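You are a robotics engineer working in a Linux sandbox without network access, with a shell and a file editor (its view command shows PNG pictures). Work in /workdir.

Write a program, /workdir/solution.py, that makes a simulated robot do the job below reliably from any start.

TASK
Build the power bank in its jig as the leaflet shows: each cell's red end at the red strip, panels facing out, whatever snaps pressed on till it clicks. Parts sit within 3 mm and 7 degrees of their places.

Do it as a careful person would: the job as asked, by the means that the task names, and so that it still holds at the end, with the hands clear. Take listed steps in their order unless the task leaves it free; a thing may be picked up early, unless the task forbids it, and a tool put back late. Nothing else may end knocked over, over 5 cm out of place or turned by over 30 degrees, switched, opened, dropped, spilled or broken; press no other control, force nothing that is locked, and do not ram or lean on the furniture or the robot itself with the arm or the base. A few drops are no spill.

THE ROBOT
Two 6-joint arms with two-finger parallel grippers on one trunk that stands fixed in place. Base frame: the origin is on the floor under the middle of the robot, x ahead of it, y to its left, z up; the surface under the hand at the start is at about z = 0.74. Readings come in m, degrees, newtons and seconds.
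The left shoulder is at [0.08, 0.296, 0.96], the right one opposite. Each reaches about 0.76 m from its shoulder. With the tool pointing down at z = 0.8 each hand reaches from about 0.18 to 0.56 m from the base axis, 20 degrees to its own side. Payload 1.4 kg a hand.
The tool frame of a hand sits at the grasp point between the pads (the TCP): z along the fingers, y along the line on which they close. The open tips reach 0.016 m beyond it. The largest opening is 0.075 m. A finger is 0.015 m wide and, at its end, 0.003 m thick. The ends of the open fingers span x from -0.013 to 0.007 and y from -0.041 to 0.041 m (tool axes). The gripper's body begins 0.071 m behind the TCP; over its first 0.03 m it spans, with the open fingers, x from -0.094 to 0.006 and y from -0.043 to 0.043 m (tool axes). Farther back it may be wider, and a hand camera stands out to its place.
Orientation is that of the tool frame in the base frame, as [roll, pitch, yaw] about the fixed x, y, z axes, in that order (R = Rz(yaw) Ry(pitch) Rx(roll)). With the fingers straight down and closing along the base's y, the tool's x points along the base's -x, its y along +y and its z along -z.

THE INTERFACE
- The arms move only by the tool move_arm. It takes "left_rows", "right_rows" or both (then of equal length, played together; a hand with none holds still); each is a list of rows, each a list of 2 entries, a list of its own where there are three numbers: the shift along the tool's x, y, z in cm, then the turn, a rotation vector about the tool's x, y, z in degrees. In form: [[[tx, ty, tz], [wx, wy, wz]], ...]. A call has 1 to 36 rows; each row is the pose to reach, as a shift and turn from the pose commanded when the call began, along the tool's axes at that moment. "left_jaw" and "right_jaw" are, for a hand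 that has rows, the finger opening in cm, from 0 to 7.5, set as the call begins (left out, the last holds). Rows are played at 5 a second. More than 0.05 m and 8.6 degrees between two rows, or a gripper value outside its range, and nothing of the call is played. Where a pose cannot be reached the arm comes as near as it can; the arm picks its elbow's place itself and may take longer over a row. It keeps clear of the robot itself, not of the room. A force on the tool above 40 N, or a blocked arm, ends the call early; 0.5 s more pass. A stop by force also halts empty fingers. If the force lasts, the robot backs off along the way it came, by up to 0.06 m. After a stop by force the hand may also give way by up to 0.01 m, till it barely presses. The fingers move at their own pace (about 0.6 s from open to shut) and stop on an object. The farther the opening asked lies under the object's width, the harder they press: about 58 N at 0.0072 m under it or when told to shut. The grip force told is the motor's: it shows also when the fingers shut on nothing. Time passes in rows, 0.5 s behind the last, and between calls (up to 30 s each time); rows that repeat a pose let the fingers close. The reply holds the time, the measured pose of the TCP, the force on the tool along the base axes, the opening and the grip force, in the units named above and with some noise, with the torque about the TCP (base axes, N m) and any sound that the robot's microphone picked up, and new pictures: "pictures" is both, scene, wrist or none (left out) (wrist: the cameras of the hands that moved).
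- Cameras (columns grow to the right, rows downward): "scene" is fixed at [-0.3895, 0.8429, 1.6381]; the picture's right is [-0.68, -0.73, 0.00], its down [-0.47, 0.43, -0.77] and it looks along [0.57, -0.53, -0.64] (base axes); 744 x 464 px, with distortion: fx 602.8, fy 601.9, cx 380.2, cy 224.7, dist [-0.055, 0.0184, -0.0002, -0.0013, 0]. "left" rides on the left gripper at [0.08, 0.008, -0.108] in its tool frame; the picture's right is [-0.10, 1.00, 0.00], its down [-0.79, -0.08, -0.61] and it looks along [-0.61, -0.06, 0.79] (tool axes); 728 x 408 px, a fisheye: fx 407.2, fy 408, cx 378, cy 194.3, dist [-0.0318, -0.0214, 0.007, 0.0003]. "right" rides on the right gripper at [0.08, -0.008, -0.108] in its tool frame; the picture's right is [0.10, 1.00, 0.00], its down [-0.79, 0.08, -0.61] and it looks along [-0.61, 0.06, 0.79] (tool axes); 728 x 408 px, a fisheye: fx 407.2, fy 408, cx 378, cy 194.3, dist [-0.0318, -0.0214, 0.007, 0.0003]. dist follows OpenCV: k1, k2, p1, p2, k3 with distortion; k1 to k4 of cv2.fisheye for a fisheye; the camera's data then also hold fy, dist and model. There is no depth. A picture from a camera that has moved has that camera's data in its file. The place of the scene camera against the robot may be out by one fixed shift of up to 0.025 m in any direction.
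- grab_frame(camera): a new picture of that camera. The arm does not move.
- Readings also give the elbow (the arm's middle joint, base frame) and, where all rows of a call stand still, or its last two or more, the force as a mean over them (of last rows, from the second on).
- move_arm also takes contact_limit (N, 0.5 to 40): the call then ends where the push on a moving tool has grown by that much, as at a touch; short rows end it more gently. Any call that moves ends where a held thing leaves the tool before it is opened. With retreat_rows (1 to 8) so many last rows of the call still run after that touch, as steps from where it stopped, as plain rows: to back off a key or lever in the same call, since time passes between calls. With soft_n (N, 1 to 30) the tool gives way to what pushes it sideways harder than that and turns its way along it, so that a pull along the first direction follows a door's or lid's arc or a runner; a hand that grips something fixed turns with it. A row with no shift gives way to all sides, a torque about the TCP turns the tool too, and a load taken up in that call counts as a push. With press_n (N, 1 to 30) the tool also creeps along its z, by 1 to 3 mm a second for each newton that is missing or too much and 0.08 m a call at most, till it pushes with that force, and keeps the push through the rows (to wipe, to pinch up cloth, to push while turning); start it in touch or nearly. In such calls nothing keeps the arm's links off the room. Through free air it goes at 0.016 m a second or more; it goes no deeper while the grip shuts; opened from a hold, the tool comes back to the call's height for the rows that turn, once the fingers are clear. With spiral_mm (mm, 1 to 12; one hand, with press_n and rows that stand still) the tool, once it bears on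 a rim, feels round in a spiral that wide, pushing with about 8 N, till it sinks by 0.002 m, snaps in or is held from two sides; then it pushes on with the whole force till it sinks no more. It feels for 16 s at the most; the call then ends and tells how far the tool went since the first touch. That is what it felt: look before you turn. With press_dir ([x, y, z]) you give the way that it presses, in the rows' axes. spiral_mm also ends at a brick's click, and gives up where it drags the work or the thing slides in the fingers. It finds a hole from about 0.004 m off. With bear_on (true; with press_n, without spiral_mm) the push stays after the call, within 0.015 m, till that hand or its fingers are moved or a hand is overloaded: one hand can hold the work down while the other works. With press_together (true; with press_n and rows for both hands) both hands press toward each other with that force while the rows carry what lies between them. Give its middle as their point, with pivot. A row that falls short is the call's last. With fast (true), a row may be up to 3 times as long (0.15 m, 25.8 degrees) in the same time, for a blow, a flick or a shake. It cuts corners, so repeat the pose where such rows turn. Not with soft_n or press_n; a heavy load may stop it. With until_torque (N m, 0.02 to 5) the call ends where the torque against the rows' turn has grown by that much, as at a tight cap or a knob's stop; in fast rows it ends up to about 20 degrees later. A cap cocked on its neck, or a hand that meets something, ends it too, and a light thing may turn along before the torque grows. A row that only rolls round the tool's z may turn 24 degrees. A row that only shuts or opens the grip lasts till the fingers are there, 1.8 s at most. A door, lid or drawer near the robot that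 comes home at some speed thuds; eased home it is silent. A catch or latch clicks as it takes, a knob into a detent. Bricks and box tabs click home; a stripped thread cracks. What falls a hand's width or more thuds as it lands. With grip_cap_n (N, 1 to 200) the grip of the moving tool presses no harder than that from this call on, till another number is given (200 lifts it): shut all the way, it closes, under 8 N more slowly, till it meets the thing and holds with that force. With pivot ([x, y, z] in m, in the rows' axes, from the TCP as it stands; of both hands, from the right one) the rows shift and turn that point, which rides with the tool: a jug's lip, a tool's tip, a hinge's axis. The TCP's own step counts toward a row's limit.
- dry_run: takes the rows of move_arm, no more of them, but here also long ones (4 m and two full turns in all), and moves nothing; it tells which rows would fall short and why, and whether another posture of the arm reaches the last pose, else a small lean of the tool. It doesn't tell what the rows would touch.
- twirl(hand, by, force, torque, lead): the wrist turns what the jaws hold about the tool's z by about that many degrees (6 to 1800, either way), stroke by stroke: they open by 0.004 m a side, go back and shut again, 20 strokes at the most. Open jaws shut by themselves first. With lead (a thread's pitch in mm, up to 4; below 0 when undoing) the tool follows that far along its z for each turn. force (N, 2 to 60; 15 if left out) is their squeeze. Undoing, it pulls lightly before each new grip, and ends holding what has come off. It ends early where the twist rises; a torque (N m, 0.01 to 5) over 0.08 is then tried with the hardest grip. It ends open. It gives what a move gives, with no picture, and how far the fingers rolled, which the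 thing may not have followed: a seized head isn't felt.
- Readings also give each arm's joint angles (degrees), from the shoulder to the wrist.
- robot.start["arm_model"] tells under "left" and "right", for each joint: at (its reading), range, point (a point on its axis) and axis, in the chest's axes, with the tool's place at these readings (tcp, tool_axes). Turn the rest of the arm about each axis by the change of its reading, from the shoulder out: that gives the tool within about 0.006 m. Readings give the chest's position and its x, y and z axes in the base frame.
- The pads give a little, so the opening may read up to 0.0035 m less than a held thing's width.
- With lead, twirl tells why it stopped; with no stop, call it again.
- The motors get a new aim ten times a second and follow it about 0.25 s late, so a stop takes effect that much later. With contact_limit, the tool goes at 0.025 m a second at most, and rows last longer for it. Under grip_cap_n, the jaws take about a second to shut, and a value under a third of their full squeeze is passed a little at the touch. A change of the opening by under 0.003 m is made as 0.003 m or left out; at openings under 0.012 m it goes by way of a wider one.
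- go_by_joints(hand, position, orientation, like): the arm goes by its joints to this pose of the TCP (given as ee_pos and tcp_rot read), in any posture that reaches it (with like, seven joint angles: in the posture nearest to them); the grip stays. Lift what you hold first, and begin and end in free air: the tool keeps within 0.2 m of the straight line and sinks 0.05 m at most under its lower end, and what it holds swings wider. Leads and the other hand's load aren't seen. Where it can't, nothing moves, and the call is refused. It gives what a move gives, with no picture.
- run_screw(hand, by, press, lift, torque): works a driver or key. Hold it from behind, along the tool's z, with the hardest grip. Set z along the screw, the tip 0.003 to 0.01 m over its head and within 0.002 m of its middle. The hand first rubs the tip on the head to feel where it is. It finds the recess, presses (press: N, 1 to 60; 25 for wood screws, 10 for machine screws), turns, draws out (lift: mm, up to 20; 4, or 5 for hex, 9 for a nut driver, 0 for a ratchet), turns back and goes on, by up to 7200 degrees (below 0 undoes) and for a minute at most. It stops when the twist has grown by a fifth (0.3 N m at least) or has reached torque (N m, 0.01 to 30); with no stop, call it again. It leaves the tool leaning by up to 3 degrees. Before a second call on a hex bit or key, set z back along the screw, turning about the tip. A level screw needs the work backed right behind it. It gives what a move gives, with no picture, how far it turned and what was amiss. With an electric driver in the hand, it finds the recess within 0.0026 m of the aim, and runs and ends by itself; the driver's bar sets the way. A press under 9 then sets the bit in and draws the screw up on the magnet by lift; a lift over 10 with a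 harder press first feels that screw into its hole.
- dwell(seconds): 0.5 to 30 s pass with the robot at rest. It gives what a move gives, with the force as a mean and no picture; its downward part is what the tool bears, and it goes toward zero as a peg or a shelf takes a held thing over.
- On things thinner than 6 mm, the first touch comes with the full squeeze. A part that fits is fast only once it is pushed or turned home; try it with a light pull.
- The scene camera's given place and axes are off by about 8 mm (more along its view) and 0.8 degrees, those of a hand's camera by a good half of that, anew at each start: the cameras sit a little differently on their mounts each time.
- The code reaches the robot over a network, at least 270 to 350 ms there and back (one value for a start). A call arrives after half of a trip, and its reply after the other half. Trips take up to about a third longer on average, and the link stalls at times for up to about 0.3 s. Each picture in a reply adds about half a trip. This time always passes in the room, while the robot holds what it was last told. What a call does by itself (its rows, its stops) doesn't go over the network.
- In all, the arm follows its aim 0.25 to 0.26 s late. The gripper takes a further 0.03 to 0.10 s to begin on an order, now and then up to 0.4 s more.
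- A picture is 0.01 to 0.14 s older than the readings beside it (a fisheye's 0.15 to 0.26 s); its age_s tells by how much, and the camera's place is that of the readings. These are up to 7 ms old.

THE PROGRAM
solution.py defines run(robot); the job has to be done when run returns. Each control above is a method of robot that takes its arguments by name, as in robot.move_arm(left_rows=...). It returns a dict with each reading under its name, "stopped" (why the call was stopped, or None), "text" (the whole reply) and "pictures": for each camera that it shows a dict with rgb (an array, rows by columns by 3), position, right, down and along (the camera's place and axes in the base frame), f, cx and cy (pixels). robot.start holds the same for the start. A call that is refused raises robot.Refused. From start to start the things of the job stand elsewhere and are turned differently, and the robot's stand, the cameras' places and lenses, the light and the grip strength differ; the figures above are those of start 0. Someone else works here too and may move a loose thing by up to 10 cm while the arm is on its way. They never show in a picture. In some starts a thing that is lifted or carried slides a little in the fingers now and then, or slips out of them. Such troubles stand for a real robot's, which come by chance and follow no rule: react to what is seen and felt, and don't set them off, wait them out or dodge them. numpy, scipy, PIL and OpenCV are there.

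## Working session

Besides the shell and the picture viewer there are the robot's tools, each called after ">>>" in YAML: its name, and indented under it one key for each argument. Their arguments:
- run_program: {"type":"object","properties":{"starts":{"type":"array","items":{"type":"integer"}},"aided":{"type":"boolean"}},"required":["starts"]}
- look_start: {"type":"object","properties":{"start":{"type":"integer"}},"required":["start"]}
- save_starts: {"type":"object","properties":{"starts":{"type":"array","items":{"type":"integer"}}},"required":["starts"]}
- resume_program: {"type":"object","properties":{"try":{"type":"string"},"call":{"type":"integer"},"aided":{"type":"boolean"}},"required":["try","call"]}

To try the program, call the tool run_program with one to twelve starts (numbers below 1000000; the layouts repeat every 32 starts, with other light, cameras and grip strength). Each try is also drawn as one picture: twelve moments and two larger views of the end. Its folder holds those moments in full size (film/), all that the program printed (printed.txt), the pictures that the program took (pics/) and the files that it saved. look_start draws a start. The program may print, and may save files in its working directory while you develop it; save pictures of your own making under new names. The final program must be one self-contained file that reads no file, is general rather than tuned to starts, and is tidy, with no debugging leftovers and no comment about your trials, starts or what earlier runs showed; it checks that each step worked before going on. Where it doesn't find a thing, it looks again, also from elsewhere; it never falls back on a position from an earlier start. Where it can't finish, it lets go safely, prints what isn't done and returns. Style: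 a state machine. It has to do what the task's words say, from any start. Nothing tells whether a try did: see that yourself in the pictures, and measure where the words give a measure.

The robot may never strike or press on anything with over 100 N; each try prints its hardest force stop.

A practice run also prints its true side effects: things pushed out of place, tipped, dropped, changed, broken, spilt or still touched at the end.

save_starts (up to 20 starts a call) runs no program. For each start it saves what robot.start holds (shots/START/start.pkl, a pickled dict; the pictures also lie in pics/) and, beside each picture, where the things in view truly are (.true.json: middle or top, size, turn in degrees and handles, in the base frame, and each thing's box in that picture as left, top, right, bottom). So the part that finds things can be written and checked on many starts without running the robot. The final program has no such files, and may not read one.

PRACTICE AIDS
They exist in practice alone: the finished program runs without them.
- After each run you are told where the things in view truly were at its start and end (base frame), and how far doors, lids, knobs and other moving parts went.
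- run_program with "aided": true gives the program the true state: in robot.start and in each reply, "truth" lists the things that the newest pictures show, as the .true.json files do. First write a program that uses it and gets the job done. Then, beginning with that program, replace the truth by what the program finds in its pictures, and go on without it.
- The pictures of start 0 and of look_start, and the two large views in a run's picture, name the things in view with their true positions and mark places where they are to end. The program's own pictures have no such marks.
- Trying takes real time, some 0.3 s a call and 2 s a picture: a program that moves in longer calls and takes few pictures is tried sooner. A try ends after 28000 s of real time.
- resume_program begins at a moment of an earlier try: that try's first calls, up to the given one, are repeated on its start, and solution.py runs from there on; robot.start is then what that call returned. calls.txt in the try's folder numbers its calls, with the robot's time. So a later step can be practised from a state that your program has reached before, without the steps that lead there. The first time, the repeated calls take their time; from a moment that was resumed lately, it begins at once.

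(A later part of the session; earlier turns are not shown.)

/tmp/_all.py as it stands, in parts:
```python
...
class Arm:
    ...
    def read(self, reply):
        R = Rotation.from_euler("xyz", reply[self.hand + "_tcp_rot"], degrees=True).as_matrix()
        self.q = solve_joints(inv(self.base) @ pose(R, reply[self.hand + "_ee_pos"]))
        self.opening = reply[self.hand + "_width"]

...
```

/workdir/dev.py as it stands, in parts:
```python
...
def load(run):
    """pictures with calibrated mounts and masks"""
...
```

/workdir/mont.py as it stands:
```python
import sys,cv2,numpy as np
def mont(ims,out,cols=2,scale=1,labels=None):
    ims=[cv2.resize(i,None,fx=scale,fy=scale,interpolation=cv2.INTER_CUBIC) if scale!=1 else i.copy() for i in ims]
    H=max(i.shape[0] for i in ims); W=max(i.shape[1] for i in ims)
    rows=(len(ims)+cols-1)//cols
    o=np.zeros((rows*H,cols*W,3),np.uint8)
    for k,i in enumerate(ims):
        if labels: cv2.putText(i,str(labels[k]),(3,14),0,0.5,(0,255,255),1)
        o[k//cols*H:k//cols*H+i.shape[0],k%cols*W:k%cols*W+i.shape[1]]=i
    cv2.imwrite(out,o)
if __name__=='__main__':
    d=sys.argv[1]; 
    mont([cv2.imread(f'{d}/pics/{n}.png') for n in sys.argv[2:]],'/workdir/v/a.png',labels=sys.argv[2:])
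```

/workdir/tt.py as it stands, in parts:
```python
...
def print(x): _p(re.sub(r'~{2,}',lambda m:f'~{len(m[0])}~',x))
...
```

```bash
cd /workdir; cat show.py; cat off.py; ls runs/034_start81/pics | grep png | tr '\n' ' '; ls runs/034_start81/film; grep -n "" runs/034_start86/trace.txt | sed -n 1,75p | cut -c1-200
```

```text
import sys,cv2,numpy as np,glob,pickle,os
from mont import mont
def picfiles(run):
    """call number -> file"""
    L=pickle.load(open(f'/workdir/runs/{run}/log.pkl','rb')); F=sorted(f for f in glob.glob(f'/workdir/runs/{run}/pics/*.png') if not os.path.basename(f).startswith('000'))
    off=0
    try: off=int(open(f'/workdir/runs/{run}/off.txt').read())
    except Exception: pass
    C=[n+1+off for n,(_,_,r) in enumerate(L) for c in r['pictures']]
    return dict(zip(C,F[-len(C):])),len(C),len(F)
if __name__=='__main__':
    ims=[]; crop=(100,660,40,408); s=1.0; cols=3
    for a in sys.argv[1:]:
        if a.startswith('crop='): crop=eval(a[5:]); continue
        if a.startswith('s='): s=float(a[2:]); continue
        if a.startswith('cols='): cols=int(a[5:]); continue
        run,calls=a.split(':'); P,n,m=picfiles(run)
        if n!=m: print('mismatch',n,m)
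        for c in calls.split(','):
            k=min(P,key=lambda k:abs(k-int(c))); im=cv2.imread(P[k])[::-1,::-1][crop[2]:crop[3],crop[0]:crop[1]]
            im=cv2.resize(im,None,fx=s,fy=s,interpolation=cv2.INTER_CUBIC); cv2.putText(im,f'{run[4:]}:{k}',(4,14),0,.5,(255,255,255),1); ims.append(im)
    while len(ims)%cols and len(ims)>cols: ims.append(ims[0]*0)
    cv2.imwrite('/workdir/v/a.png',np.vstack([np.hstack(ims[i:i+cols]) for i in range(0,len(ims),cols)]))
# offline access to a run's states and pictures
import sys,glob,pickle,json,os,time
from show import picfiles
_src=''.join(open(f).read() for f in sorted(glob.glob('/workdir/src/*.py')))
open('/tmp/_all.py','w').write(_src); exec(compile(_src,'/tmp/_all.py','exec'),globals())
_t=open('/workdir/tail.py').read(); exec(_t[:_t.index('#TRACE')],globals())
from dev import overlay
from functools import lru_cache
@lru_cache(8)
def log(run): 
    L=pickle.load(open(f'/workdir/runs/{run}/log.pkl','rb'))
    try: off=int(open(f'/workdir/runs/{run}/off.txt').read())
    except Exception: off=0
    return {n+1+off:l for n,l in enumerate(L)},picfiles(run)[0]
def state(run,call,name=''):
    F=[f for f in sorted(glob.glob(f'/workdir/runs/{run}/st/*{name}.pkl'),key=lambda f:(os.path.basename(f)[:4],os.path.getmtime(f))) if int(os.path.basename(f)[:4])<=call]
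    return _load(F[-1])
def view_of(job,run,call):
    L,P=log(run); r=L[call][2]; (h,p),=r['pictures'].items()
    for a in job.rig.arms: a.read(r)
    arm=[a for a in job.rig.arms if a.hand==h][0]
    _Dev.truth=r.get('truth') or []
    return View(arm,{**p,'rgb':cv2.imread(P[call])[...,::-1]}).mask_fingers()
def draw(view,items,s=3,crop=True,gain=1.3,pad=25):
    return overlay(view,[visible_edges(view,sh,T,view.up,ot).pixels for sh,T,ot in items],s,crop,gain,pad=pad)
def save(ims,path='/workdir/v/a.png',cols=3):
    H=max(i.shape[0] for i in ims); rows=[np.hstack([np.pad(i,((0,H-i.shape[0]),(0,4),(0,0))) for i in ims[k:k+cols]]) for k in range(0,len(ims),cols)]
    W=max(r.shape[1] for r in rows); cv2.imwrite(path,np.vstack([np.pad(r,((0,4),(0,W-r.shape[1]),(0,0))) for r in rows]))
_load=_load; V=_v; U=_U; true=_true; Dev=_Dev
000_left.png 000_right.png 000_scene.png 005_left.png 007_left.png 010_left.png 012_left.png 015_left.png 019_right.png 021_right.png 024_right.png 026_right.png 029_right.png 033_left.png 046_left.png 050_left.png 054_left.png 068_left.png 072_left.png 085_left.png 088_left.png 092_left.png 120_left.png 124_left.png 153_left.png 154_left.png 157_left.png 183_left.png 186_left.png 212_left.png 216_left.png 241_left.png 244_left.png 269_left.png 274_left.png 298_left.png 301_left.png 326_left.png 328_left.png 00_0s.png
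01_24s.png
02_81s.png
03_105s.png
04_131s.png
05_164s.png
06_217s.png
07_270s.png
08_338s.png
09_417s.png
10_515s.png
11_629s.png
1:[24] overview 470.0 -59.9 740.0 trays 2 missing ['display'] 39s
2:[24] PLAN red_strip left c1.6 final r5 p21 at 26 0 18 open 17.3 t=43 0s
3:[26]     fit tray 0.63 n504 d 3.0 2.2 -0.3 0.0 0.1 -0.0
4:[26]   reexamine 0.46 0.42 d 0.1 -1.9 0.6 -0.2 0.1 -0.5 
5:[26]   reexamine 0.60 0.42 d -0.8 -1.9 5.0 -2.6 -4.0 -0.4 
6:[26]   reexamine 0.47 0.45 d 0.4 -0.1 0.5 -0.0 0.0 -0.2 
7:[26] inspect red_strip left c1.7 final r5 p21 at 26 0 18 open 17.3 true 599 295 757 y-88 t0 (est 601.0 269.6 756.6) 1s
8:[29]   settle 0.0 -0.9 1.9 bias -0.8 -2.0 -1.2
9:[34]   settle 0.6 0.5 1.1 bias -0.4 -1.3 -0.3
10:[35]   grip 0.0 -> 2.4 F 53.7
11:[37]     fit part 0.40 n42 d 2.2 -0.1 -0.6 -0.2 0.2 0.0
12:[37]    gauge d 0.0 -0.0 -0.0 -0.0 0.0 -0.0 true 594 295 796 y-88 t5 (est 595.6 270.7 796.4)
13:[39]     fit part 0.26 n40 d 1.6 -0.0 -0.4 -0.1 0.2 -0.0
14:[39]     fit part 0.22 n41 d 5.3 -0.0 0.2 -0.1 0.8 -0.0
15:[39]    gauge d 0.8 -0.0 -0.2 -0.1 0.1 -0.0 
16:[39]     fit housing 0.73 n900 d 1.3 -1.6 -1.6 -0.2 0.1 0.0
17:[39]   measure True 4.4 -1.1 27.7 -0.0 0.4 -0.2 true 508 -16 784 y-90 t0 (est 505.7 -39.3 784.6)
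18:[41]   settle -0.1 -0.6 0.0 bias -0.5 -1.2 -3.0
19:[42]     fit part 0.25 n39 d 1.1 -0.1 -0.4 -0.2 -0.2 0.1
20:[42]     fit part 0.21 n42 d 3.7 -0.2 -0.8 -0.2 -1.0 0.0
21:[42]    gauge d -0.0 -0.0 -0.0 0.0 0.0 -0.0 
22:[42]     fit housing 0.72 n900 d 1.3 -0.8 -0.7 -0.3 0.1 -0.1
23:[42]   measure True 1.1 -0.7 17.0 -0.2 0.4 -0.1 true 507 -19 774 y-90 t0 (est 505.6 -43.2 774.1)
24:[43]   hop 0.0 -3.5 -> 0.1 -3.2 12.0 -0.1 ends 11.9 12.2 F [5.9, -3.6, 2.2]
25:[44]   rub 0.1 -3.2 0.0 0.0 -> -1.1 -3.1 11.5 0.1 ends 11.5 11.5 F [0.9, 0.5, 3.0]
26:[45]   rub 3.5 -2.9 0.5 0.0 -> 0.1 -2.5 10.9 0.3 ends 11.6 10.3 F [3.5, -2.5, 3.1]
27:[46]   rub -3.5 -2.2 -0.5 -0.0 -> -4.3 -2.7 10.7 -0.0 ends 11.2 10.3 F [-8.0, 5.1, 1.3]
28:[47]   rub 3.5 -1.5 0.8 -0.0 -> 1.4 -2.6 11.6 0.2 ends 12.1 11.0 F [9.1, -6.6, 4.2]
29:[48]   rub -3.5 -0.9 -0.4 0.0 -> -3.2 -2.6 10.5 -0.1 ends 11.0 10.1 F [-6.9, 4.7, 2.4]
30:[49]   rub 3.5 -0.2 0.9 0.1 -> -0.5 -0.4 11.2 0.3 ends 11.6 10.8 F [4.5, -3.7, 3.8]
31:[50]   rub -3.5 0.4 -0.5 0.2 -> -3.0 -1.0 10.6 0.0 ends 11.0 10.1 F [-2.7, 0.4, 3.8]
32:[51]   rub 3.5 1.1 1.3 0.1 -> 1.1 0.8 10.7 0.3 ends 11.3 10.2 F [2.0, -1.6, 1.7]
33:[52]   rub -3.5 1.7 -0.5 0.3 -> -2.1 0.5 10.8 -0.1 ends 11.0 10.6 F [1.6, -1.7, 3.3]
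34:[53]   rub 3.5 2.4 1.4 0.1 -> 2.7 1.2 11.0 0.3 ends 11.4 10.5 F [0.0, 0.0, 2.1]
35:[54]   rub -3.5 3.0 -0.6 0.4 -> -4.5 1.6 11.4 -0.0 ends 11.8 11.0 F [8.4, -6.6, 3.1]
36:[55]   rub 3.5 1.9 1.5 0.2 -> 1.1 1.7 10.9 0.2 ends 11.3 10.5 F [-1.8, 0.5, 2.5]
37:[56]   rub -3.5 0.8 -0.5 0.5 -> -3.2 1.3 11.5 -0.2 ends 11.7 11.2 F [7.6, -5.5, 1.8]
38:[57]   rub 3.5 -0.3 1.7 0.2 -> 2.5 -0.7 10.5 -0.0 ends 10.9 10.1 F [-5.1, 2.4, 1.0]
39:[58]   rub -3.5 -1.4 -0.6 0.5 -> -3.3 -0.3 11.1 0.1 ends 11.1 11.0 F [-0.2, 0.0, 1.6]
40:[59]   rub 3.5 -2.5 1.8 0.2 -> 2.2 -1.0 11.3 0.1 ends 11.3 11.2 F [5.9, -4.0, 2.3]
41:[60]   rub -3.5 -3.6 -0.6 0.4 -> -2.0 -1.9 11.4 -0.1 ends 11.4 11.5 F [3.5, -3.1, 3.5]
42:[61]   rub 3.5 -4.7 1.9 0.1 -> 5.3 -4.7 11.3 -0.0 ends 11.4 11.2 F [5.3, -4.0, 2.8]
43:[62]   rub -3.5 -5.8 -0.7 0.2 -> -3.6 -5.4 11.9 0.0 ends 11.9 12.0 F [8.2, -5.6, 2.2]
44:[63]   rub 3.5 -6.9 1.7 0.1 -> 4.2 -7.7 11.4 0.0 ends 11.4 11.5 F [4.2, -3.7, 2.5]
45:[63]   rubbed False
46:[63] ** insert -> bring setbacks 1.0 true 498 -27 768 y-90 t1 (est 505.6 -43.2 774.1)
47:[66]     fit part 0.29 n37 d 1.8 -0.1 -0.5 -0.2 -0.1 0.1
48:[66]     fit part 0.28 n41 d 4.6 0.1 -9.5 0.1 -16.4 0.1
49:[66]    gauge d 0.5 -0.1 -0.1 -0.1 -0.1 0.0 
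50:[66]     fit housing 0.71 n879 d -0.9 1.1 -0.1 -0.1 -0.0 0.6
51:[66]   measure True -0.6 4.3 22.7 0.3 -0.6 -0.7 true 502 -21 780 y-90 t1 (est 501.5 -42.8 780.1)
52:[69]   settle 1.0 -0.5 4.5 bias 1.2 1.0 0.8
53:[70]     fit part 0.34 n39 d 0.3 -0.0 -0.0 -0.1 -0.2 -0.0
54:[70]     fit part 0.20 n43 d 2.9 -0.1 -1.6 -0.2 -2.4 -0.1
55:[70]    gauge d -0.0 -0.0 -0.0 0.0 0.0 0.0 
56:[70]     fit housing 0.71 n900 d -0.9 1.3 0.3 -0.2 -0.1 0.6
57:[70]   measure True 0.3 1.6 12.1 0.4 -0.5 -0.3 true 505 -20 769 y-90 t1 (est 504.2 -41.7 769.7)
58:[71]   hop 0.0 -3.5 -> -1.6 -3.1 10.7 -0.0 ends 10.8 10.6 F [6.6, -5.0, 4.8]
59:[72]   rub -1.6 -3.1 0.0 0.0 -> -2.7 -4.8 10.7 -0.1 ends 10.9 10.5 F [4.2, -3.1, 2.7]
60:[73]   rub 3.5 -2.9 0.5 0.0 -> 1.4 -4.8 10.6 -0.1 ends 11.0 10.2 F [4.0, -2.9, 2.5]
61:[74]   rub -3.5 -2.2 -0.5 -0.0 -> -2.3 -4.5 10.6 -0.3 ends 10.8 10.4 F [5.7, -3.5, 1.0]
62:[75]   rub 3.5 -1.5 0.7 0.2 -> 1.7 -3.1 10.6 0.0 ends 10.8 10.4 F [3.4, -2.4, 2.8]
63:[76]   rub -3.5 -0.9 -0.6 0.2 -> -2.5 -3.4 10.2 -0.3 ends 10.4 10.0 F [1.3, -0.8, 2.9]
64:[77]   rub 3.5 -0.2 0.8 0.3 -> 1.2 -1.3 10.2 0.3 ends 10.5 9.8 F [2.0, -2.0, 1.8]
65:[78]   rub -3.5 0.4 -0.7 0.4 -> -4.8 -0.5 9.7 0.2 ends 10.2 9.3 F [-4.1, 2.6, 4.8]
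66:[79]   rub 3.5 1.1 1.0 0.4 -> -0.5 0.5 9.9 0.2 ends 10.7 9.2 F [8.6, -5.6, 1.7]
67:[80]   rub -3.5 1.7 -0.6 0.5 -> -3.7 -0.4 9.7 -0.1 ends 10.4 9.0 F [0.6, -0.8, 2.2]
68:[81]   rub 3.5 2.4 1.3 0.4 -> -0.0 -1.0 9.9 -0.2 ends 10.8 9.0 F [2.3, -1.7, 1.8]
69:[82]   rub -3.5 3.0 -0.6 0.6 -> -5.0 -0.7 9.1 -0.2 ends 10.0 8.3 F [-8.8, 6.1, 1.8]
70:[83]   rub 3.5 1.9 1.6 0.7 -> 0.2 -0.2 9.2 -0.2 ends 9.8 8.6 F [-10.6, 4.8, 1.0]
71:[84]   rub -3.5 0.8 -0.4 0.9 -> -1.9 -0.1 9.7 -0.2 ends 9.8 9.7 F [-7.1, 4.6, 3.1]
72:[85]   rub 3.5 -0.3 1.9 0.8 -> 2.8 -1.7 9.9 -0.4 ends 10.1 9.6 F [-6.8, 4.1, 2.1]
73:[86]   rub -3.5 -1.4 -0.6 1.0 -> -2.2 -0.4 9.7 -0.1 ends 9.8 9.5 F [-3.0, 0.5, 3.4]
74:[87]   rub 3.5 -2.5 1.9 1.0 -> 6.1 -2.6 10.7 -0.3 ends 10.7 10.6 F [8.6, -6.8, 2.6]
75:[88]   rub -3.5 -3.6 -0.7 0.9 -> -2.8 -3.0 10.5 0.0 ends 10.7 10.3 F [9.6, -5.8, 2.2]
```

```bash
cd /workdir; python3 show.py s=1.1 cols=3 crop=150,650,60,408 034_start81:58,67,69,72,96,100 034_start86:37,39,42,66,70,99
```

```text
(no output)
```

View /workdir/v/a.png

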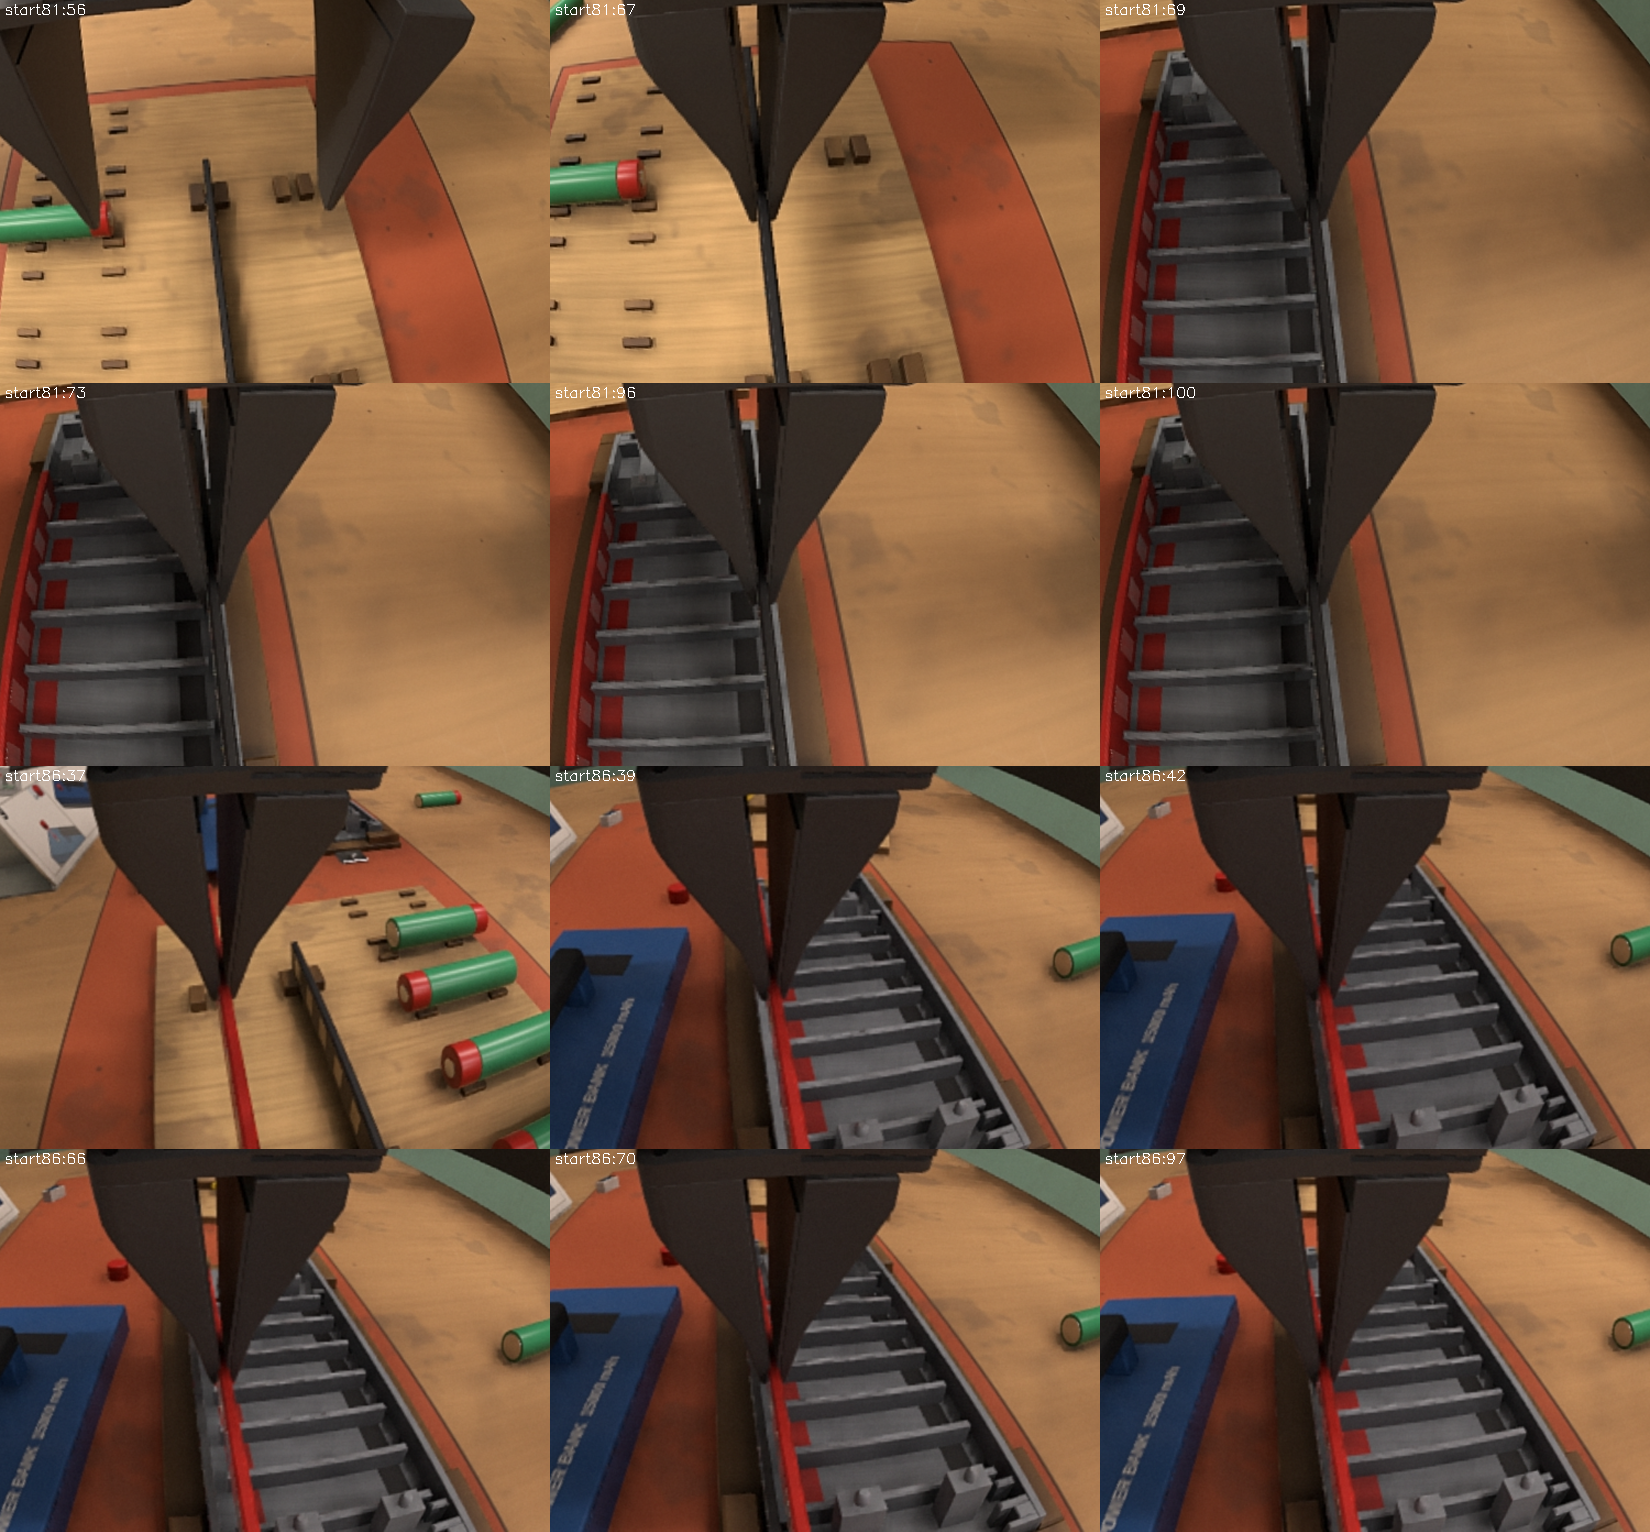

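```bash
cd /workdir; cat > trel.py <<'E'
import sys,pickle,numpy as np
run,name,a,b=sys.argv[1],sys.argv[2],int(sys.argv[3]),int(sys.argv[4])
L=pickle.load(open(f'/workdir/runs/{run}/log.pkl','rb'))
try: off=int(open(f'/workdir/runs/{run}/off.txt').read())
except Exception: off=0
for n,(c,k,r) in enumerate(L,1+off):
    if a<=n<=b:
        T=r.get('truth') or []
        if n==a and len(sys.argv)>5: print(T)
        print(n,[{k:v for k,v in t.items() if k not in('box','size','name','boxes')} for t in T if any(w in t['name'] for w in name.split(','))])
E
python3 trel.py 034_start81 black,housing 73 73 v | cut -c1-2500; python3 trel.py 034_start81 black,housing 73 95 | cut -c1-400
```

```text
[{'name': 'black contact strip', 'centre': [0.436, 0.011, 0.775], 'size': [0.14, 0.004, 0.018], 'yaw': 90.0, 'tilt': 0, 'foot_top_z': [0.766, 0.784]}, {'name': 'red contact strip', 'centre': [0.506, 0.009, 0.758], 'size': [0.14, 0.004, 0.018], 'yaw': 90.0, 'tilt': 0, 'foot_top_z': [0.749, 0.767]}, {'name': 'white lamp panel', 'centre': [0.472, -0.193, 0.76], 'size': [0.004, 0.06, 0.025], 'yaw': -90.0, 'tilt': 0, 'foot_top_z': [0.748, 0.773]}, {'name': 'orange port panel', 'centre': [0.472, -0.243, 0.76], 'size': [0.004, 0.06, 0.025], 'yaw': -90.0, 'tilt': 0, 'foot_top_z': [0.748, 0.773]}, {'name': 'green circuit board', 'centre': [0.472, -0.308, 0.761], 'size': [0.034, 0.048, 0.01], 'yaw': -90.0, 'tilt': 0, 'foot_top_z': [0.756, 0.766]}, {'name': 'green cell', 'centre': [0.383, 0.512, 0.749], 'size': [0.018, 0.065, 0.018], 'yaw': 155.0, 'tilt': 0, 'foot_top_z': [0.74, 0.758]}, {'name': 'green cell', 'centre': [0.292, 0.265, 0.749], 'size': [0.018, 0.065, 0.018], 'yaw': 33.0, 'tilt': 0, 'foot_top_z': [0.74, 0.758]}, {'name': 'green cell', 'centre': [0.449, 0.342, 0.757], 'size': [0.018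, 0.065, 0.018], 'yaw': -89.0, 'tilt': 9, 'foot_top_z': [0.747, 0.768]}, {'name': 'green cell', 'centre': [0.362, 0.322, 0.749], 'size': [0.018, 0.065, 0.018], 'yaw': -43.0, 'tilt': 56, 'foot_top_z': [0.737, 0.762]}, {'name': 'green cell', 'centre': [0.459, 0.228, 0.758], 'size': [0.018, 0.065, 0.018], 'yaw': -90.0, 'tilt': 0, 'foot_top_z': [0.749, 0.767]}, {'name': 'green cell', 'centre': [0.446, 0.132, 0.752], 'size': [0.018, 0.065, 0.018], 'yaw': -119.0, 'tilt': 51, 'foot_top_z': [0.736, 0.768]}, {'name': 'charge display', 'centre': [0.337, -0.338, 0.747], 'size': [0.014, 0.027, 0.014], 'yaw': -177.0, 'tilt': 0, 'foot_top_z': [0.74, 0.754]}, {'name': 'yellow cell bar', 'centre': [0.547, -0.314, 0.758], 'size': [0.16, 0.012, 0.005], 'yaw': -90.0, 'tilt': 0, 'foot_top_z': [0.756, 0.761]}, {'name': 'yellow cell bar', 'centre': [0.595, -0.314, 0.758], 'size': [0.16, 0.012, 0.005], 'yaw': -90.0, 'tilt': 0, 'foot_top_z': [0.756, 0.761]}, {'name': 'power bank lid', 'centre': [0.625, -0.034, 0.762], 'size': [0.216, 0.08, 0.044], 'yaw': 88.0, 'tilt': 0, 'foot_top_z': [0.74, 0.783]}, {'name': 'red lamp button', 'centre': [0.294, -0.25, 0.745], 'size': [0.015, 0.015, 0.011], 'yaw': 168.0, 'tilt': 0, 'foot_top_z': [0.74, 0.751]}]
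73 [{'centre': [0.436, 0.011, 0.775], 'yaw': 90.0, 'tilt': 0, 'foot_top_z': [0.766, 0.784]}]
73 [{'centre': [0.436, 0.011, 0.775], 'yaw': 90.0, 'tilt': 0, 'foot_top_z': [0.766, 0.784]}]
74 [{'centre': [0.44, 0.008, 0.767], 'yaw': 90.0, 'tilt': 0, 'foot_top_z': [0.758, 0.776]}]
75 [{'centre': [0.439, 0.008, 0.767], 'yaw': 90.0, 'tilt': 0, 'foot_top_z': [0.758, 0.776]}]
76 [{'centre': [0.44, 0.007, 0.767], 'yaw': 90.0, 'tilt': 0, 'foot_top_z': [0.758, 0.776]}]
77 [{'centre': [0.439, 0.01, 0.767], 'yaw': 90.0, 'tilt': 0, 'foot_top_z': [0.758, 0.776]}]
78 [{'centre': [0.439, 0.007, 0.767], 'yaw': 90.0, 'tilt': 0, 'foot_top_z': [0.758, 0.776]}]
79 [{'centre': [0.436, 0.01, 0.765], 'yaw': 90.0, 'tilt': 0, 'foot_top_z': [0.756, 0.774]}]
80 [{'centre': [0.436, 0.009, 0.765], 'yaw': 90.0, 'tilt': 0, 'foot_top_z': [0.756, 0.774]}]
81 [{'centre': [0.436, 0.01, 0.765], 'yaw': 90.0, 'tilt': 1, 'foot_top_z': [0.756, 0.775]}]
82 [{'centre': [0.436, 0.009, 0.765], 'yaw': 90.0, 'tilt': 0, 'foot_top_z': [0.756, 0.774]}]
83 [{'centre': [0.436, 0.01, 0.765], 'yaw': 90.0, 'tilt': 1, 'foot_top_z': [0.756, 0.775]}]
84 [{'centre': [0.436, 0.009, 0.765], 'yaw': 90.0, 'tilt': 0, 'foot_top_z': [0.756, 0.774]}]
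85 [{'centre': [0.436, 0.01, 0.765], 'yaw': 90.0, 'tilt': 1, 'foot_top_z': [0.755, 0.775]}]
86 [{'centre': [0.436, 0.008, 0.765], 'yaw': 90.0, 'tilt': 0, 'foot_top_z': [0.756, 0.774]}]
87 [{'centre': [0.436, 0.01, 0.765], 'yaw': 90.0, 'tilt': 1, 'foot_top_z': [0.756, 0.774]}]
88 [{'centre': [0.436, 0.008, 0.765], 'yaw': 90.0, 'tilt': 1, 'foot_top_z': [0.756, 0.774]}]
89 [{'centre': [0.436, 0.01, 0.765], 'yaw': 90.0, 'tilt': 0, 'foot_top_z': [0.756, 0.774]}]
90 [{'centre': [0.437, 0.007, 0.765], 'yaw': 90.0, 'tilt': 1, 'foot_top_z': [0.756, 0.774]}]
91 [{'centre': [0.436, 0.01, 0.765], 'yaw': 90.0, 'tilt': 0, 'foot_top_z': [0.756, 0.774]}]
92 [{'centre': [0.438, 0.007, 0.765], 'yaw': 90.0, 'tilt': 1, 'foot_top_z': [0.756, 0.774]}]
93 [{'centre': [0.438, 0.01, 0.765], 'yaw': 90.0, 'tilt': 0, 'foot_top_z': [0.756, 0.775]}]
94 [{'centre': [0.439, 0.008, 0.765], 'yaw': 90.0, 'tilt': 1, 'foot_top_z': [0.755, 0.775]}]
95 [{'centre': [0.438, 0.009, 0.787], 'yaw': 90.0, 'tilt': 0, 'foot_top_z': [0.778, 0.797]}]
```

```bash
cd /workdir; sed -n 1,55p runs/034_start81/trace.txt | cut -c1-220; python3 trel.py 034_start81 black 56 69 | cut -c1-200
```

```text
[24] overview 469.0 -10.4 740.0 trays 2 missing [] 35s
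[24] PLAN red_strip left c1.2 final r-5 p14 at -25 0 18 open 17.3 t=41 0s
[26]     fit tray 0.69 n663 d 1.5 1.4 0.3 0.4 -0.2 0.0
[26]   reexamine 0.49 0.49 d -1.6 -1.8 -1.0 0.2 0.3 -0.3 
[26] inspect red_strip left c1.2 final r-5 p14 at -25 0 18 open 17.3 true 579 300 757 y-90 t0 (est 577.7 297.4 756.9) 1s
[29]   settle -0.2 0.1 0.2 bias 0.9 0.6 -1.4
[34]   settle -2.6 -0.3 -3.6 bias -0.5 0.4 -0.5
[35]   grip 0.0 -> 2.3 F 60.0
[37]     fit part 0.50 n56 d 0.3 0.0 0.7 0.3 0.0 -0.2
[37]    gauge d 0.3 0.0 0.7 0.3 0.0 -0.2 true 575 300 796 y-90 t1 (est 574.5 297.3 797.8)
[39]     fit part 0.41 n33 d 0.1 0.1 0.7 0.4 0.3 -0.2
[39]     fit part 0.39 n37 d -2.1 0.2 3.6 0.4 1.8 -0.2
[39]    gauge d -0.0 0.0 0.0 -0.0 0.0 0.0 
[39]     fit housing 0.74 n900 d 2.2 -1.5 -0.7 -0.2 -0.0 -0.2
[39]   measure True -4.2 0.9 27.2 0.1 0.1 0.4 true 508 11 782 y90 t2 (est 504.5 9.8 784.1)
[42]   settle 0.7 -0.8 4.6 bias -0.5 -2.7 1.2
[43]     fit part 0.49 n34 d 0.3 -0.1 0.5 0.1 -0.0 -0.2
[43]     fit part 0.53 n29 d 0.7 -0.0 3.8 0.1 -5.0 -0.1
[43]    gauge d -0.0 0.0 0.0 -0.0 -0.0 0.0 
[43]     fit housing 0.70 n900 d 1.1 -0.3 -0.1 -0.3 -0.1 0.0
[43]   measure True -0.7 -1.1 11.9 -0.0 0.3 -0.0 true 506 8 767 y90 t1 (est 503.0 6.6 769.3)
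[44]   hop 0.0 -3.5 -> 0.3 -3.1 10.7 0.0 ends 10.8 10.6 F [2.7, -1.8, 5.7]
[45]   rub 0.3 -3.1 0.0 0.0 -> -1.3 -2.1 11.1 0.2 ends 11.3 10.9 F [-2.9, 2.6, 2.3]
[46]   rub 3.5 -2.9 0.5 0.0 -> 1.4 -2.5 11.7 0.3 ends 12.0 11.4 F [8.8, -3.8, 2.8]
[47]   rub -3.5 -2.2 -0.5 -0.0 -> -2.1 -3.3 10.7 -0.1 ends 11.0 10.4 F [-9.6, 5.2, 2.2]
[48]   rub 3.5 -1.5 0.7 -0.0 -> 1.7 -1.6 10.7 -0.0 ends 11.1 10.2 F [5.5, -2.7, 1.8]
[49]   rub -3.5 -0.9 -0.6 0.1 -> -3.4 -1.1 3.9 -0.1 ends 4.6 3.2 F [2.3, -2.6, 0.2]
[49]   rubbed True
[51]   grip 14.3 -> 14.2 F 0.0
[54]     fit housing 0.69 n900 d -1.7 -0.0 0.0 -0.1 -0.0 0.1
[54]   in_seat 0.72 0.53 d 0.4 0.3 0.6 -0.1 0.7 -0.1 true 506 9 758 y90 t0 (est 504.5 7.8 758.2)
[54] END check red_strip done t=124
[54] PLAN black_strip left c0.5 final r0 p0 at 0 0 17 open 17.3 t=124 0s
[56]     fit tray 0.69 n672 d -0.4 1.3 1.0 0.3 -0.3 0.2
[56] inspect black_strip left c0.5 final r0 p0 at 0 0 17 open 17.3 true 533 300 757 y-90 t0 (est 533.1 298.6 757.0) 1s
[59]   settle 0.8 -0.2 0.9 bias -0.9 -0.5 -1.9
[64]   settle 2.5 0.9 4.0 bias 0.5 -0.2 1.0
[65]   grip 0.0 -> 2.5 F 60.2
[67]     fit part 0.73 n43 d -0.7 -0.1 0.7 -0.1 0.6 -0.1
[67]    gauge d -0.0 0.0 0.0 0.0 0.0 -0.0 true 533 300 798 y-89 t0 (est 532.5 298.4 796.9)
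[69]     fit part 0.66 n46 d -0.3 -0.2 0.4 -0.2 0.2 -0.0
[69]    gauge d -0.1 -0.1 0.2 -0.1 0.1 -0.0 
[69]     fit housing 0.60 n795 d -0.7 -0.8 0.3 0.1 0.0 -0.1
[69]   measure True 1.0 1.2 29.4 0.0 -0.2 0.4 true 438 9 788 y90 t0 (est 435.3 6.6 787.2)
[72]   settle 0.7 -1.1 0.8 bias 0.0 -1.9 -1.6
[73]     fit part 0.65 n46 d -0.1 -0.2 0.3 -0.2 0.1 -0.0
[73]    gauge d 0.0 -0.1 0.1 -0.1 -0.0 -0.0 
[73]     fit housing 0.59 n749 d -0.7 -0.3 0.5 0.1 0.2 -0.1
[73]   measure True -0.8 -0.9 16.0 -0.4 -0.1 0.3 true 436 11 775 y90 t0 (est 433.3 8.4 774.0)
[74]   hop 0.0 3.5 -> 2.3 3.3 8.2 0.3 ends 7.9 8.4 F [2.4, -2.3, 1.9]
[75]   rub 2.3 3.3 0.0 0.0 -> 2.3 2.9 8.1 0.2 ends 8.0 8.1 F [1.7, -1.3, 0.5]
[76]   rub 3.5 2.9 0.5 0.0 -> 4.1 3.4 8.3 -0.0 ends 8.3 8.3 F [3.2, -2.0, 2.4]
[77]   rub -3.5 2.2 -0.5 -0.0 -> -1.5 2.9 8.0 -0.1 ends 7.9 8.2 F [1.6, -0.5, 2.0]
[78]   rub 3.5 1.5 0.5 -0.0 -> 3.8 2.6 8.3 0.2 ends 8.2 8.5 F [6.8, -6.2, 2.3]
[79]   rub -3.5 0.9 -0.7 -0.1 -> -1.1 0.9 6.3 -0.1 ends 5.9 6.7 F [-1.6, 0.1, 1.0]
56 [{'centre': [0.533, 0.3, 0.757], 'yaw': -90.0, 'tilt': 0, 'foot_top_z': [0.748, 0.766]}]
57 [{'centre': [0.533, 0.3, 0.757], 'yaw': -90.0, 'tilt': 0, 'foot_top_z': [0.748, 0.766]}]
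58 [{'centre': [0.533, 0.3, 0.757], 'yaw': -90.0, 'tilt': 0, 'foot_top_z': [0.748, 0.766]}]
59 [{'centre': [0.533, 0.3, 0.757], 'yaw': -90.0, 'tilt': 0, 'foot_top_z': [0.748, 0.766]}]
60 [{'centre': [0.533, 0.3, 0.757], 'yaw': -90.0, 'tilt': 0, 'foot_top_z': [0.748, 0.766]}]
61 [{'centre': [0.533, 0.3, 0.757], 'yaw': -90.0, 'tilt': 0, 'foot_top_z': [0.748, 0.766]}]
62 [{'centre': [0.533, 0.3, 0.757], 'yaw': -90.0, 'tilt': 0, 'foot_top_z': [0.748, 0.766]}]
63 [{'centre': [0.533, 0.3, 0.757], 'yaw': -90.0, 'tilt': 0, 'foot_top_z': [0.748, 0.766]}]
64 [{'centre': [0.533, 0.3, 0.757], 'yaw': -90.0, 'tilt': 0, 'foot_top_z': [0.748, 0.766]}]
65 [{'centre': [0.532, 0.3, 0.757], 'yaw': -89.0, 'tilt': 0, 'foot_top_z': [0.748, 0.766]}]
66 [{'centre': [0.533, 0.3, 0.798], 'yaw': -89.0, 'tilt': 0, 'foot_top_z': [0.789, 0.807]}]
67 [{'centre': [0.533, 0.3, 0.798], 'yaw': -89.0, 'tilt': 0, 'foot_top_z': [0.789, 0.807]}]
68 [{'centre': [0.438, 0.009, 0.788], 'yaw': 90.0, 'tilt': 0, 'foot_top_z': [0.779, 0.797]}]
69 [{'centre': [0.438, 0.009, 0.788], 'yaw': 90.0, 'tilt': 0, 'foot_top_z': [0.779, 0.797]}]
```

```bash
cd /workdir; cat src/f_arm.py; cat src/c_hand.py
```

```text
# An arm's errors: six joint offsets, three links' sag per newton metre, and its base's tilt and shift.
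USUAL_ERRORS = np.r_[np.array([0, 0, -1.1, -0.2, 0, 0, 0.06, 0.3, 0.5, 0, -1]) * DEG, np.zeros(3)]
ERROR_SPREAD = np.r_[np.array([0.6, 0.6, 1, 1.8, 1.8, 2.5, 0.03, 0.08, 0.15, 0.3, 0.5]) * DEG, np.full(3, 3 * MM)]
ERRORS = len(USUAL_ERRORS)


def flex(q, errors):
    """By how much the links truly lie off the motors' angles."""
    return errors[:6] + np.r_[0, errors[6:9], 0, 0] * gravity_torques(q)


def stand(errors):
    return pose(rot(np.r_[errors[9:11], 0]), errors[11:])


def error_prior():
    """Mean and covariance of an arm's errors: they turn the hand by degrees, but largely cancel at the fingertips."""
    q = solve_joints(pose(DOWN, (0.36, 0, -0.16)))

    def tip(errors):
        return (stand(errors) @ chain(q + flex(q, errors))[0])[:3, 3]

    mixing = np.eye(ERRORS)
    mixing[11:, :11] = np.transpose([tip(USUAL_ERRORS) - tip(USUAL_ERRORS + 1e-5 * step) for step in mixing[:11]]) / 1e-5
    return USUAL_ERRORS + np.r_[np.zeros(11), chain(q)[0][:3, 3] - tip(USUAL_ERRORS)], (mixing * ERROR_SPREAD ** 2) @ mixing.T


class Arm:
    """One arm: its readings, the joint angles last commanded, and what has been learnt of its errors."""

    def __init__(self, hand, start):
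        self.hand, self.side = hand, SIDE[hand]
        self.base = shift(*np.array(start["chest position"]).round(3) + [0.06, 0.3 * self.side, 0])
        self.errors = error_prior()[0]
        self.mount, self.wood = nominal_mount(hand), None
        self.holding, self.grasp, self.adrift = None, None, False
        self.read(start)
        self.aim, self.bias, self.jaw = self.q, np.zeros(3), self.opening

    def read(self, reply):
        R = Rotation.from_euler("xyz", reply[self.hand + "_tcp_rot"], degrees=True).as_matrix()
        self.q = solve_joints(inv(self.base) @ pose(R, reply[self.hand + "_ee_pos"]))
        self.opening = reply[self.hand + "_width"]

    def pose_at(self, q, errors=None):
        errors = self.errors if errors is None else errors
        return self.base @ stand(errors) @ chain(q + flex(q, errors))[0]

    def joints_for(self, T):
        q = solve_joints(inv(self.base @ stand(self.errors)) @ T)
        return q - flex(q - flex(q, self.errors), self.errors)

    def leeway(self, T):
        """The joints' leeway at one pose or an array of them."""
        sag = np.r_[0, self.errors[6:9] * [11, 4.6, 0], 0, 0]
        return leeway(solve_joints(inv(self.base @ stand(self.errors)) @ T) - self.errors[:6] - sag)

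    @property
    def pose(self):
        return self.pose_at(self.q)

    @property
    def held(self):
        """The pose of the part in the hand."""
        return self.pose @ inv(self.grasp)

    @property
    def empty(self):
        """Whether the fingers have shut on nothing."""
        return self.opening < 1.2 * MM

    def torques(self, q, force, point):
        """The joints' torques with which a point of the hand pushes with that force."""
        _, places, axes = chain(q)
        return np.cross(axes, point - self.base[:3, 3] - places) @ force


class View(Picture):
    """A picture with the arm's state at the time."""

    def __init__(self, arm, data):
        super().__init__(data)
        self.arm, self.q, self.opening, self.hues = arm, arm.q, arm.opening, None

    def mask_fingers(self):
        hide_fingers(self, inv(self.arm.mount), self.arm.hand, self.opening)
        return self

    @property
    def camera(self):
        return self.arm.pose_at(self.q) @ self.arm.mount

    @property
    def up(self):
        return self.camera[2, :3]

    def arm_doubt(self, T, mm=1.0, degrees=0.25):
        """What the arm's unknown errors add to the covariance of a pose T in the camera."""
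        return carried(spread(mm, degrees), inv(self.arm.mount @ T))


class Sighting:
    """A fixed thing's pose in one picture."""

    def __init__(self, view, fixture, fit):
        self.arm, self.q, self.fixture, self.T = view.arm, view.q, fixture, fit.T
        self.weight = np.linalg.inv(8 * fit.cov + view.arm_doubt(fit.T, 0.7, 0.2) + along_ray(fit.T, 12 * norm(fit.T[:3, 3]) ** 2))
        self.state = self.miss = self.jacobian = None


class Survey:
    """Both arms' errors and the places of the fixed things, adjusted to all sightings so far."""

    def __init__(self, arms):
        self.arms, self.fixtures, self.sightings = list(arms), [], []
        errors, cov = error_prior()
        self.state = self.guess = np.r_[errors, errors]
        self.cov = block_diag(cov, cov)
        self.belief = np.linalg.inv(self.cov)

    def add(self, fixture):
        self.fixtures.append(fixture)
        place = np.r_[fixture.pose[:2, 3], heading(fixture.pose)]
        self.state, self.guess = np.r_[self.state, place], np.r_[self.guess, place]
        self.belief = block_diag(self.belief, np.diag(np.array([0.1, 0.1, 20 * DEG]) ** -2))
        self.adjust()

    def entries(self, thing):
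        if thing in self.arms:
            return ERRORS * self.arms.index(thing) + np.arange(ERRORS)
        return 2 * ERRORS + 3 * self.fixtures.index(thing) + np.arange(3)

    def place(self, fixture, state):
        x, y, yaw = state[self.entries(fixture)]
        return pose(rot(Z * yaw), (x, y, TABLE_Z))

    def expect(self, arm, q, fixture):
        """The fixture's pose in the camera, and how that changes with the state."""
        def seen(state):
            return inv(arm.pose_at(q, state[self.entries(arm)]) @ arm.mount) @ self.place(fixture, state)

        T, jacobian = seen(self.state), np.zeros((6, len(self.state)))
        for i in np.r_[self.entries(arm), self.entries(fixture)]:
            jacobian[:, i] = to_twist(inv(T) @ seen(self.state + 1e-5 * np.eye(len(self.state))[i])) / 1e-5
        return T, jacobian

    def prior(self, view, fixture):
        T, jacobian = self.expect(view.arm, view.q, fixture)
        return T, 2 * jacobian @ self.cov @ jacobian.T + view.arm_doubt(T, 1.5, 0.4)

    def surprise(self, view, fixture, fit):
        T, cov = self.prior(view, fixture)
        miss = to_twist(inv(T) @ fit.T)
        return miss @ np.linalg.solve(cov + 6 * fit.cov, miss)

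    def learn(self, view, fixture, fit):
        self.sightings = [s for s in self.sightings if s.q is not view.q or s.fixture is not fixture]
        self.sightings.append(Sighting(view, fixture, fit))
        self.adjust()

    def forget(self, fixture):
        self.sightings = [s for s in self.sightings if s.fixture is not fixture]

    def adjust(self):
        for round_ in range(6):
            hessian, pull = self.belief, self.belief @ (self.guess - self.state)
            for s in self.sightings:
                if s.state is None or len(s.state) < len(self.state) or np.abs(s.state - self.state).max() > 0.01:
                    T, s.jacobian = self.expect(s.arm, s.q, s.fixture)
                    s.state, s.miss = self.state, to_twist(inv(T) @ s.T)
                miss = s.miss - s.jacobian @ (self.state - s.state)
                trust = 1 / (1 + miss @ s.weight @ miss / 15) if round_ else 1
                hessian = hessian + trust * s.jacobian.T @ s.weight @ s.jacobian
                pull = pull + trust * s.jacobian.T @ s.weight @ miss
            self.cov = np.linalg.inv(hessian)
            self.state = self.state + self.cov @ pull
        for arm in self.arms:
            arm.errors = self.state[self.entries(arm)]
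        for fixture in self.fixtures:
            fixture.pose = self.place(fixture, self.state)


# ---------------------------------------------------------------- the hand as its camera sees it

SIDE = {"left": 1, "right": -1}
TIP, WIDE = 16 * MM, 75 * MM
# Outlines of a finger in the tool's axes (mm); y counts outward from the pad.
FINGER_OUTER = np.array([(6.6, 3.1, 13.8), (6.6, 4.45, 5.8), (6.4, 6.45, -4.4), (7.0, 7.6, -13.3), (6.6, 12.85, -24.2),
                         (6.7, 16.8, -34.2), (6.6, 21.0, -43.8), (6.3, 24.3, -51.5)]) * MM
FINGER_BACK = np.array([(-5.2, 0, 15.0), (-16.9, 0, 2.0), (-26.0, 0.1, -11.3), (-38.8, 0.1, -32.0)]) * MM
FINGER_SOLE = np.array([(4.0, 0, 15.7), (-3.0, 0, 15.7)]) * MM
FINGER_END = np.array([(6.1, 0.6, 15.7), (6.1, 1.8, 15.9)]) * MM
FINGER_SLIDE = np.array([(7.3, -32, -63.7), (7.3, -12, -63.7)]) * MM


def nominal_mount(hand):
    s = SIDE[hand]
    u, _, v = np.linalg.svd([[-0.0975 * s, -0.787, -0.609], [0.9952, -0.0772 * s, -0.0596 * s], [0, -0.612, 0.791]])
    return pose(u @ v, (0.08, 0.008 * s, -0.108))


def on_finger(points, side, opening):
    return (np.asarray(points) + [0, opening / 2, 0]) * [1, side, 1]


def finger_edges(picture, T, hand, opening):
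    lines = [(FINGER_SLIDE, SIDE[hand], -1)]
    for side in (-1, 1):
        lines += [(FINGER_OUTER, side, -1), (FINGER_END, side, -1)]
        if opening > 0.04:
            lines += [(FINGER_BACK, side, 1), (FINGER_SOLE, side, 1)]
    points, tangents, signs = [], [], []
    for line, side, sign in lines[opening < 0.04:]:
        corners = on_finger(line, side, opening)
        for a, b in zip(corners, corners[1:]):
            count = max(3, int(norm(b - a) / (1.5 * MM)))
            points += [a + (b - a) * (i + 0.5) / count for i in range(count)]
            tangents += [unit(b - a)] * count
            signs += [sign * side] * count
    edges = Edges(picture, T, np.array(points), np.array(tangents))
    edges.contrast = np.outer(signs, OPPONENT @ [110.0, 60.0, 25.0])
    return edges.keep(picture.shows(edges.pixels))


def hide_fingers(picture, T, hand, opening):
    """Marks the pixels that the fingers and their slides cover; T is the tool's pose in the camera."""
    mask = np.zeros_like(picture.hidden)
    base = np.array([(7, 26.5, -54), (7, 26.5, -72), (-30, 26.5, -75), (-60, 0, -72), (7, 0, -72)]) * MM
    sole = np.array([(6.8, 0, 16), (6.8, 2.6, 16), (-5, 2.6, 16)]) * MM
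    blocks = []
    for side in (-1, 1):
        rings = np.vstack([sole, FINGER_BACK[:2], FINGER_OUTER[:4], [(0.0066, 0, -0.0133)], FINGER_BACK[2:3]])
        shank = np.vstack([FINGER_OUTER[3:], [(0.0066, 0, -0.0133)], FINGER_BACK[2:], base])
        blocks += [on_finger(rings[:7], side, opening), on_finger(rings[4:], side, opening), on_finger(shank, side, opening)]
    slide = np.array([(7.5, y, z) for y in (-36, 26) for z in (-63, -90)]) * MM
    rail = np.array([(x, y, z) for x, z in ((-1, -71), (7, -100)) for y in (-45, 45)]) * MM
    for block in blocks + [on_finger(slide, SIDE[hand], opening), rail]:
        lines = block[:, None, None] + np.linspace(0, 1, 5)[:, None] * (block[None, :, None] - block[:, None, None])
        pixels = picture.project(apply(T, lines.reshape(-1, 3)))
        cv2.fillConvexPoly(mask, cv2.convexHull(np.round(pixels).astype(np.int32)), 1)
    picture.hidden = cv2.dilate(mask, cv2.getStructuringElement(cv2.MORPH_ELLIPSE, (5, 5)))


def find_mount(hand, pictures):
    """The camera's true pose on the tool, from pictures of the fingers at given openings."""
    nominal = nominal_mount(hand)
    T, cov = inv(nominal), carried(spread([3.5, 3.5, 6], 0.35), nominal)
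    for picture, opening in pictures:
        fit = fit_edges(picture, lambda at: finger_edges(picture, at, hand, opening), T, cov)
        T, cov = fit.T, fit.cov
    return inv(T), fit.score
```

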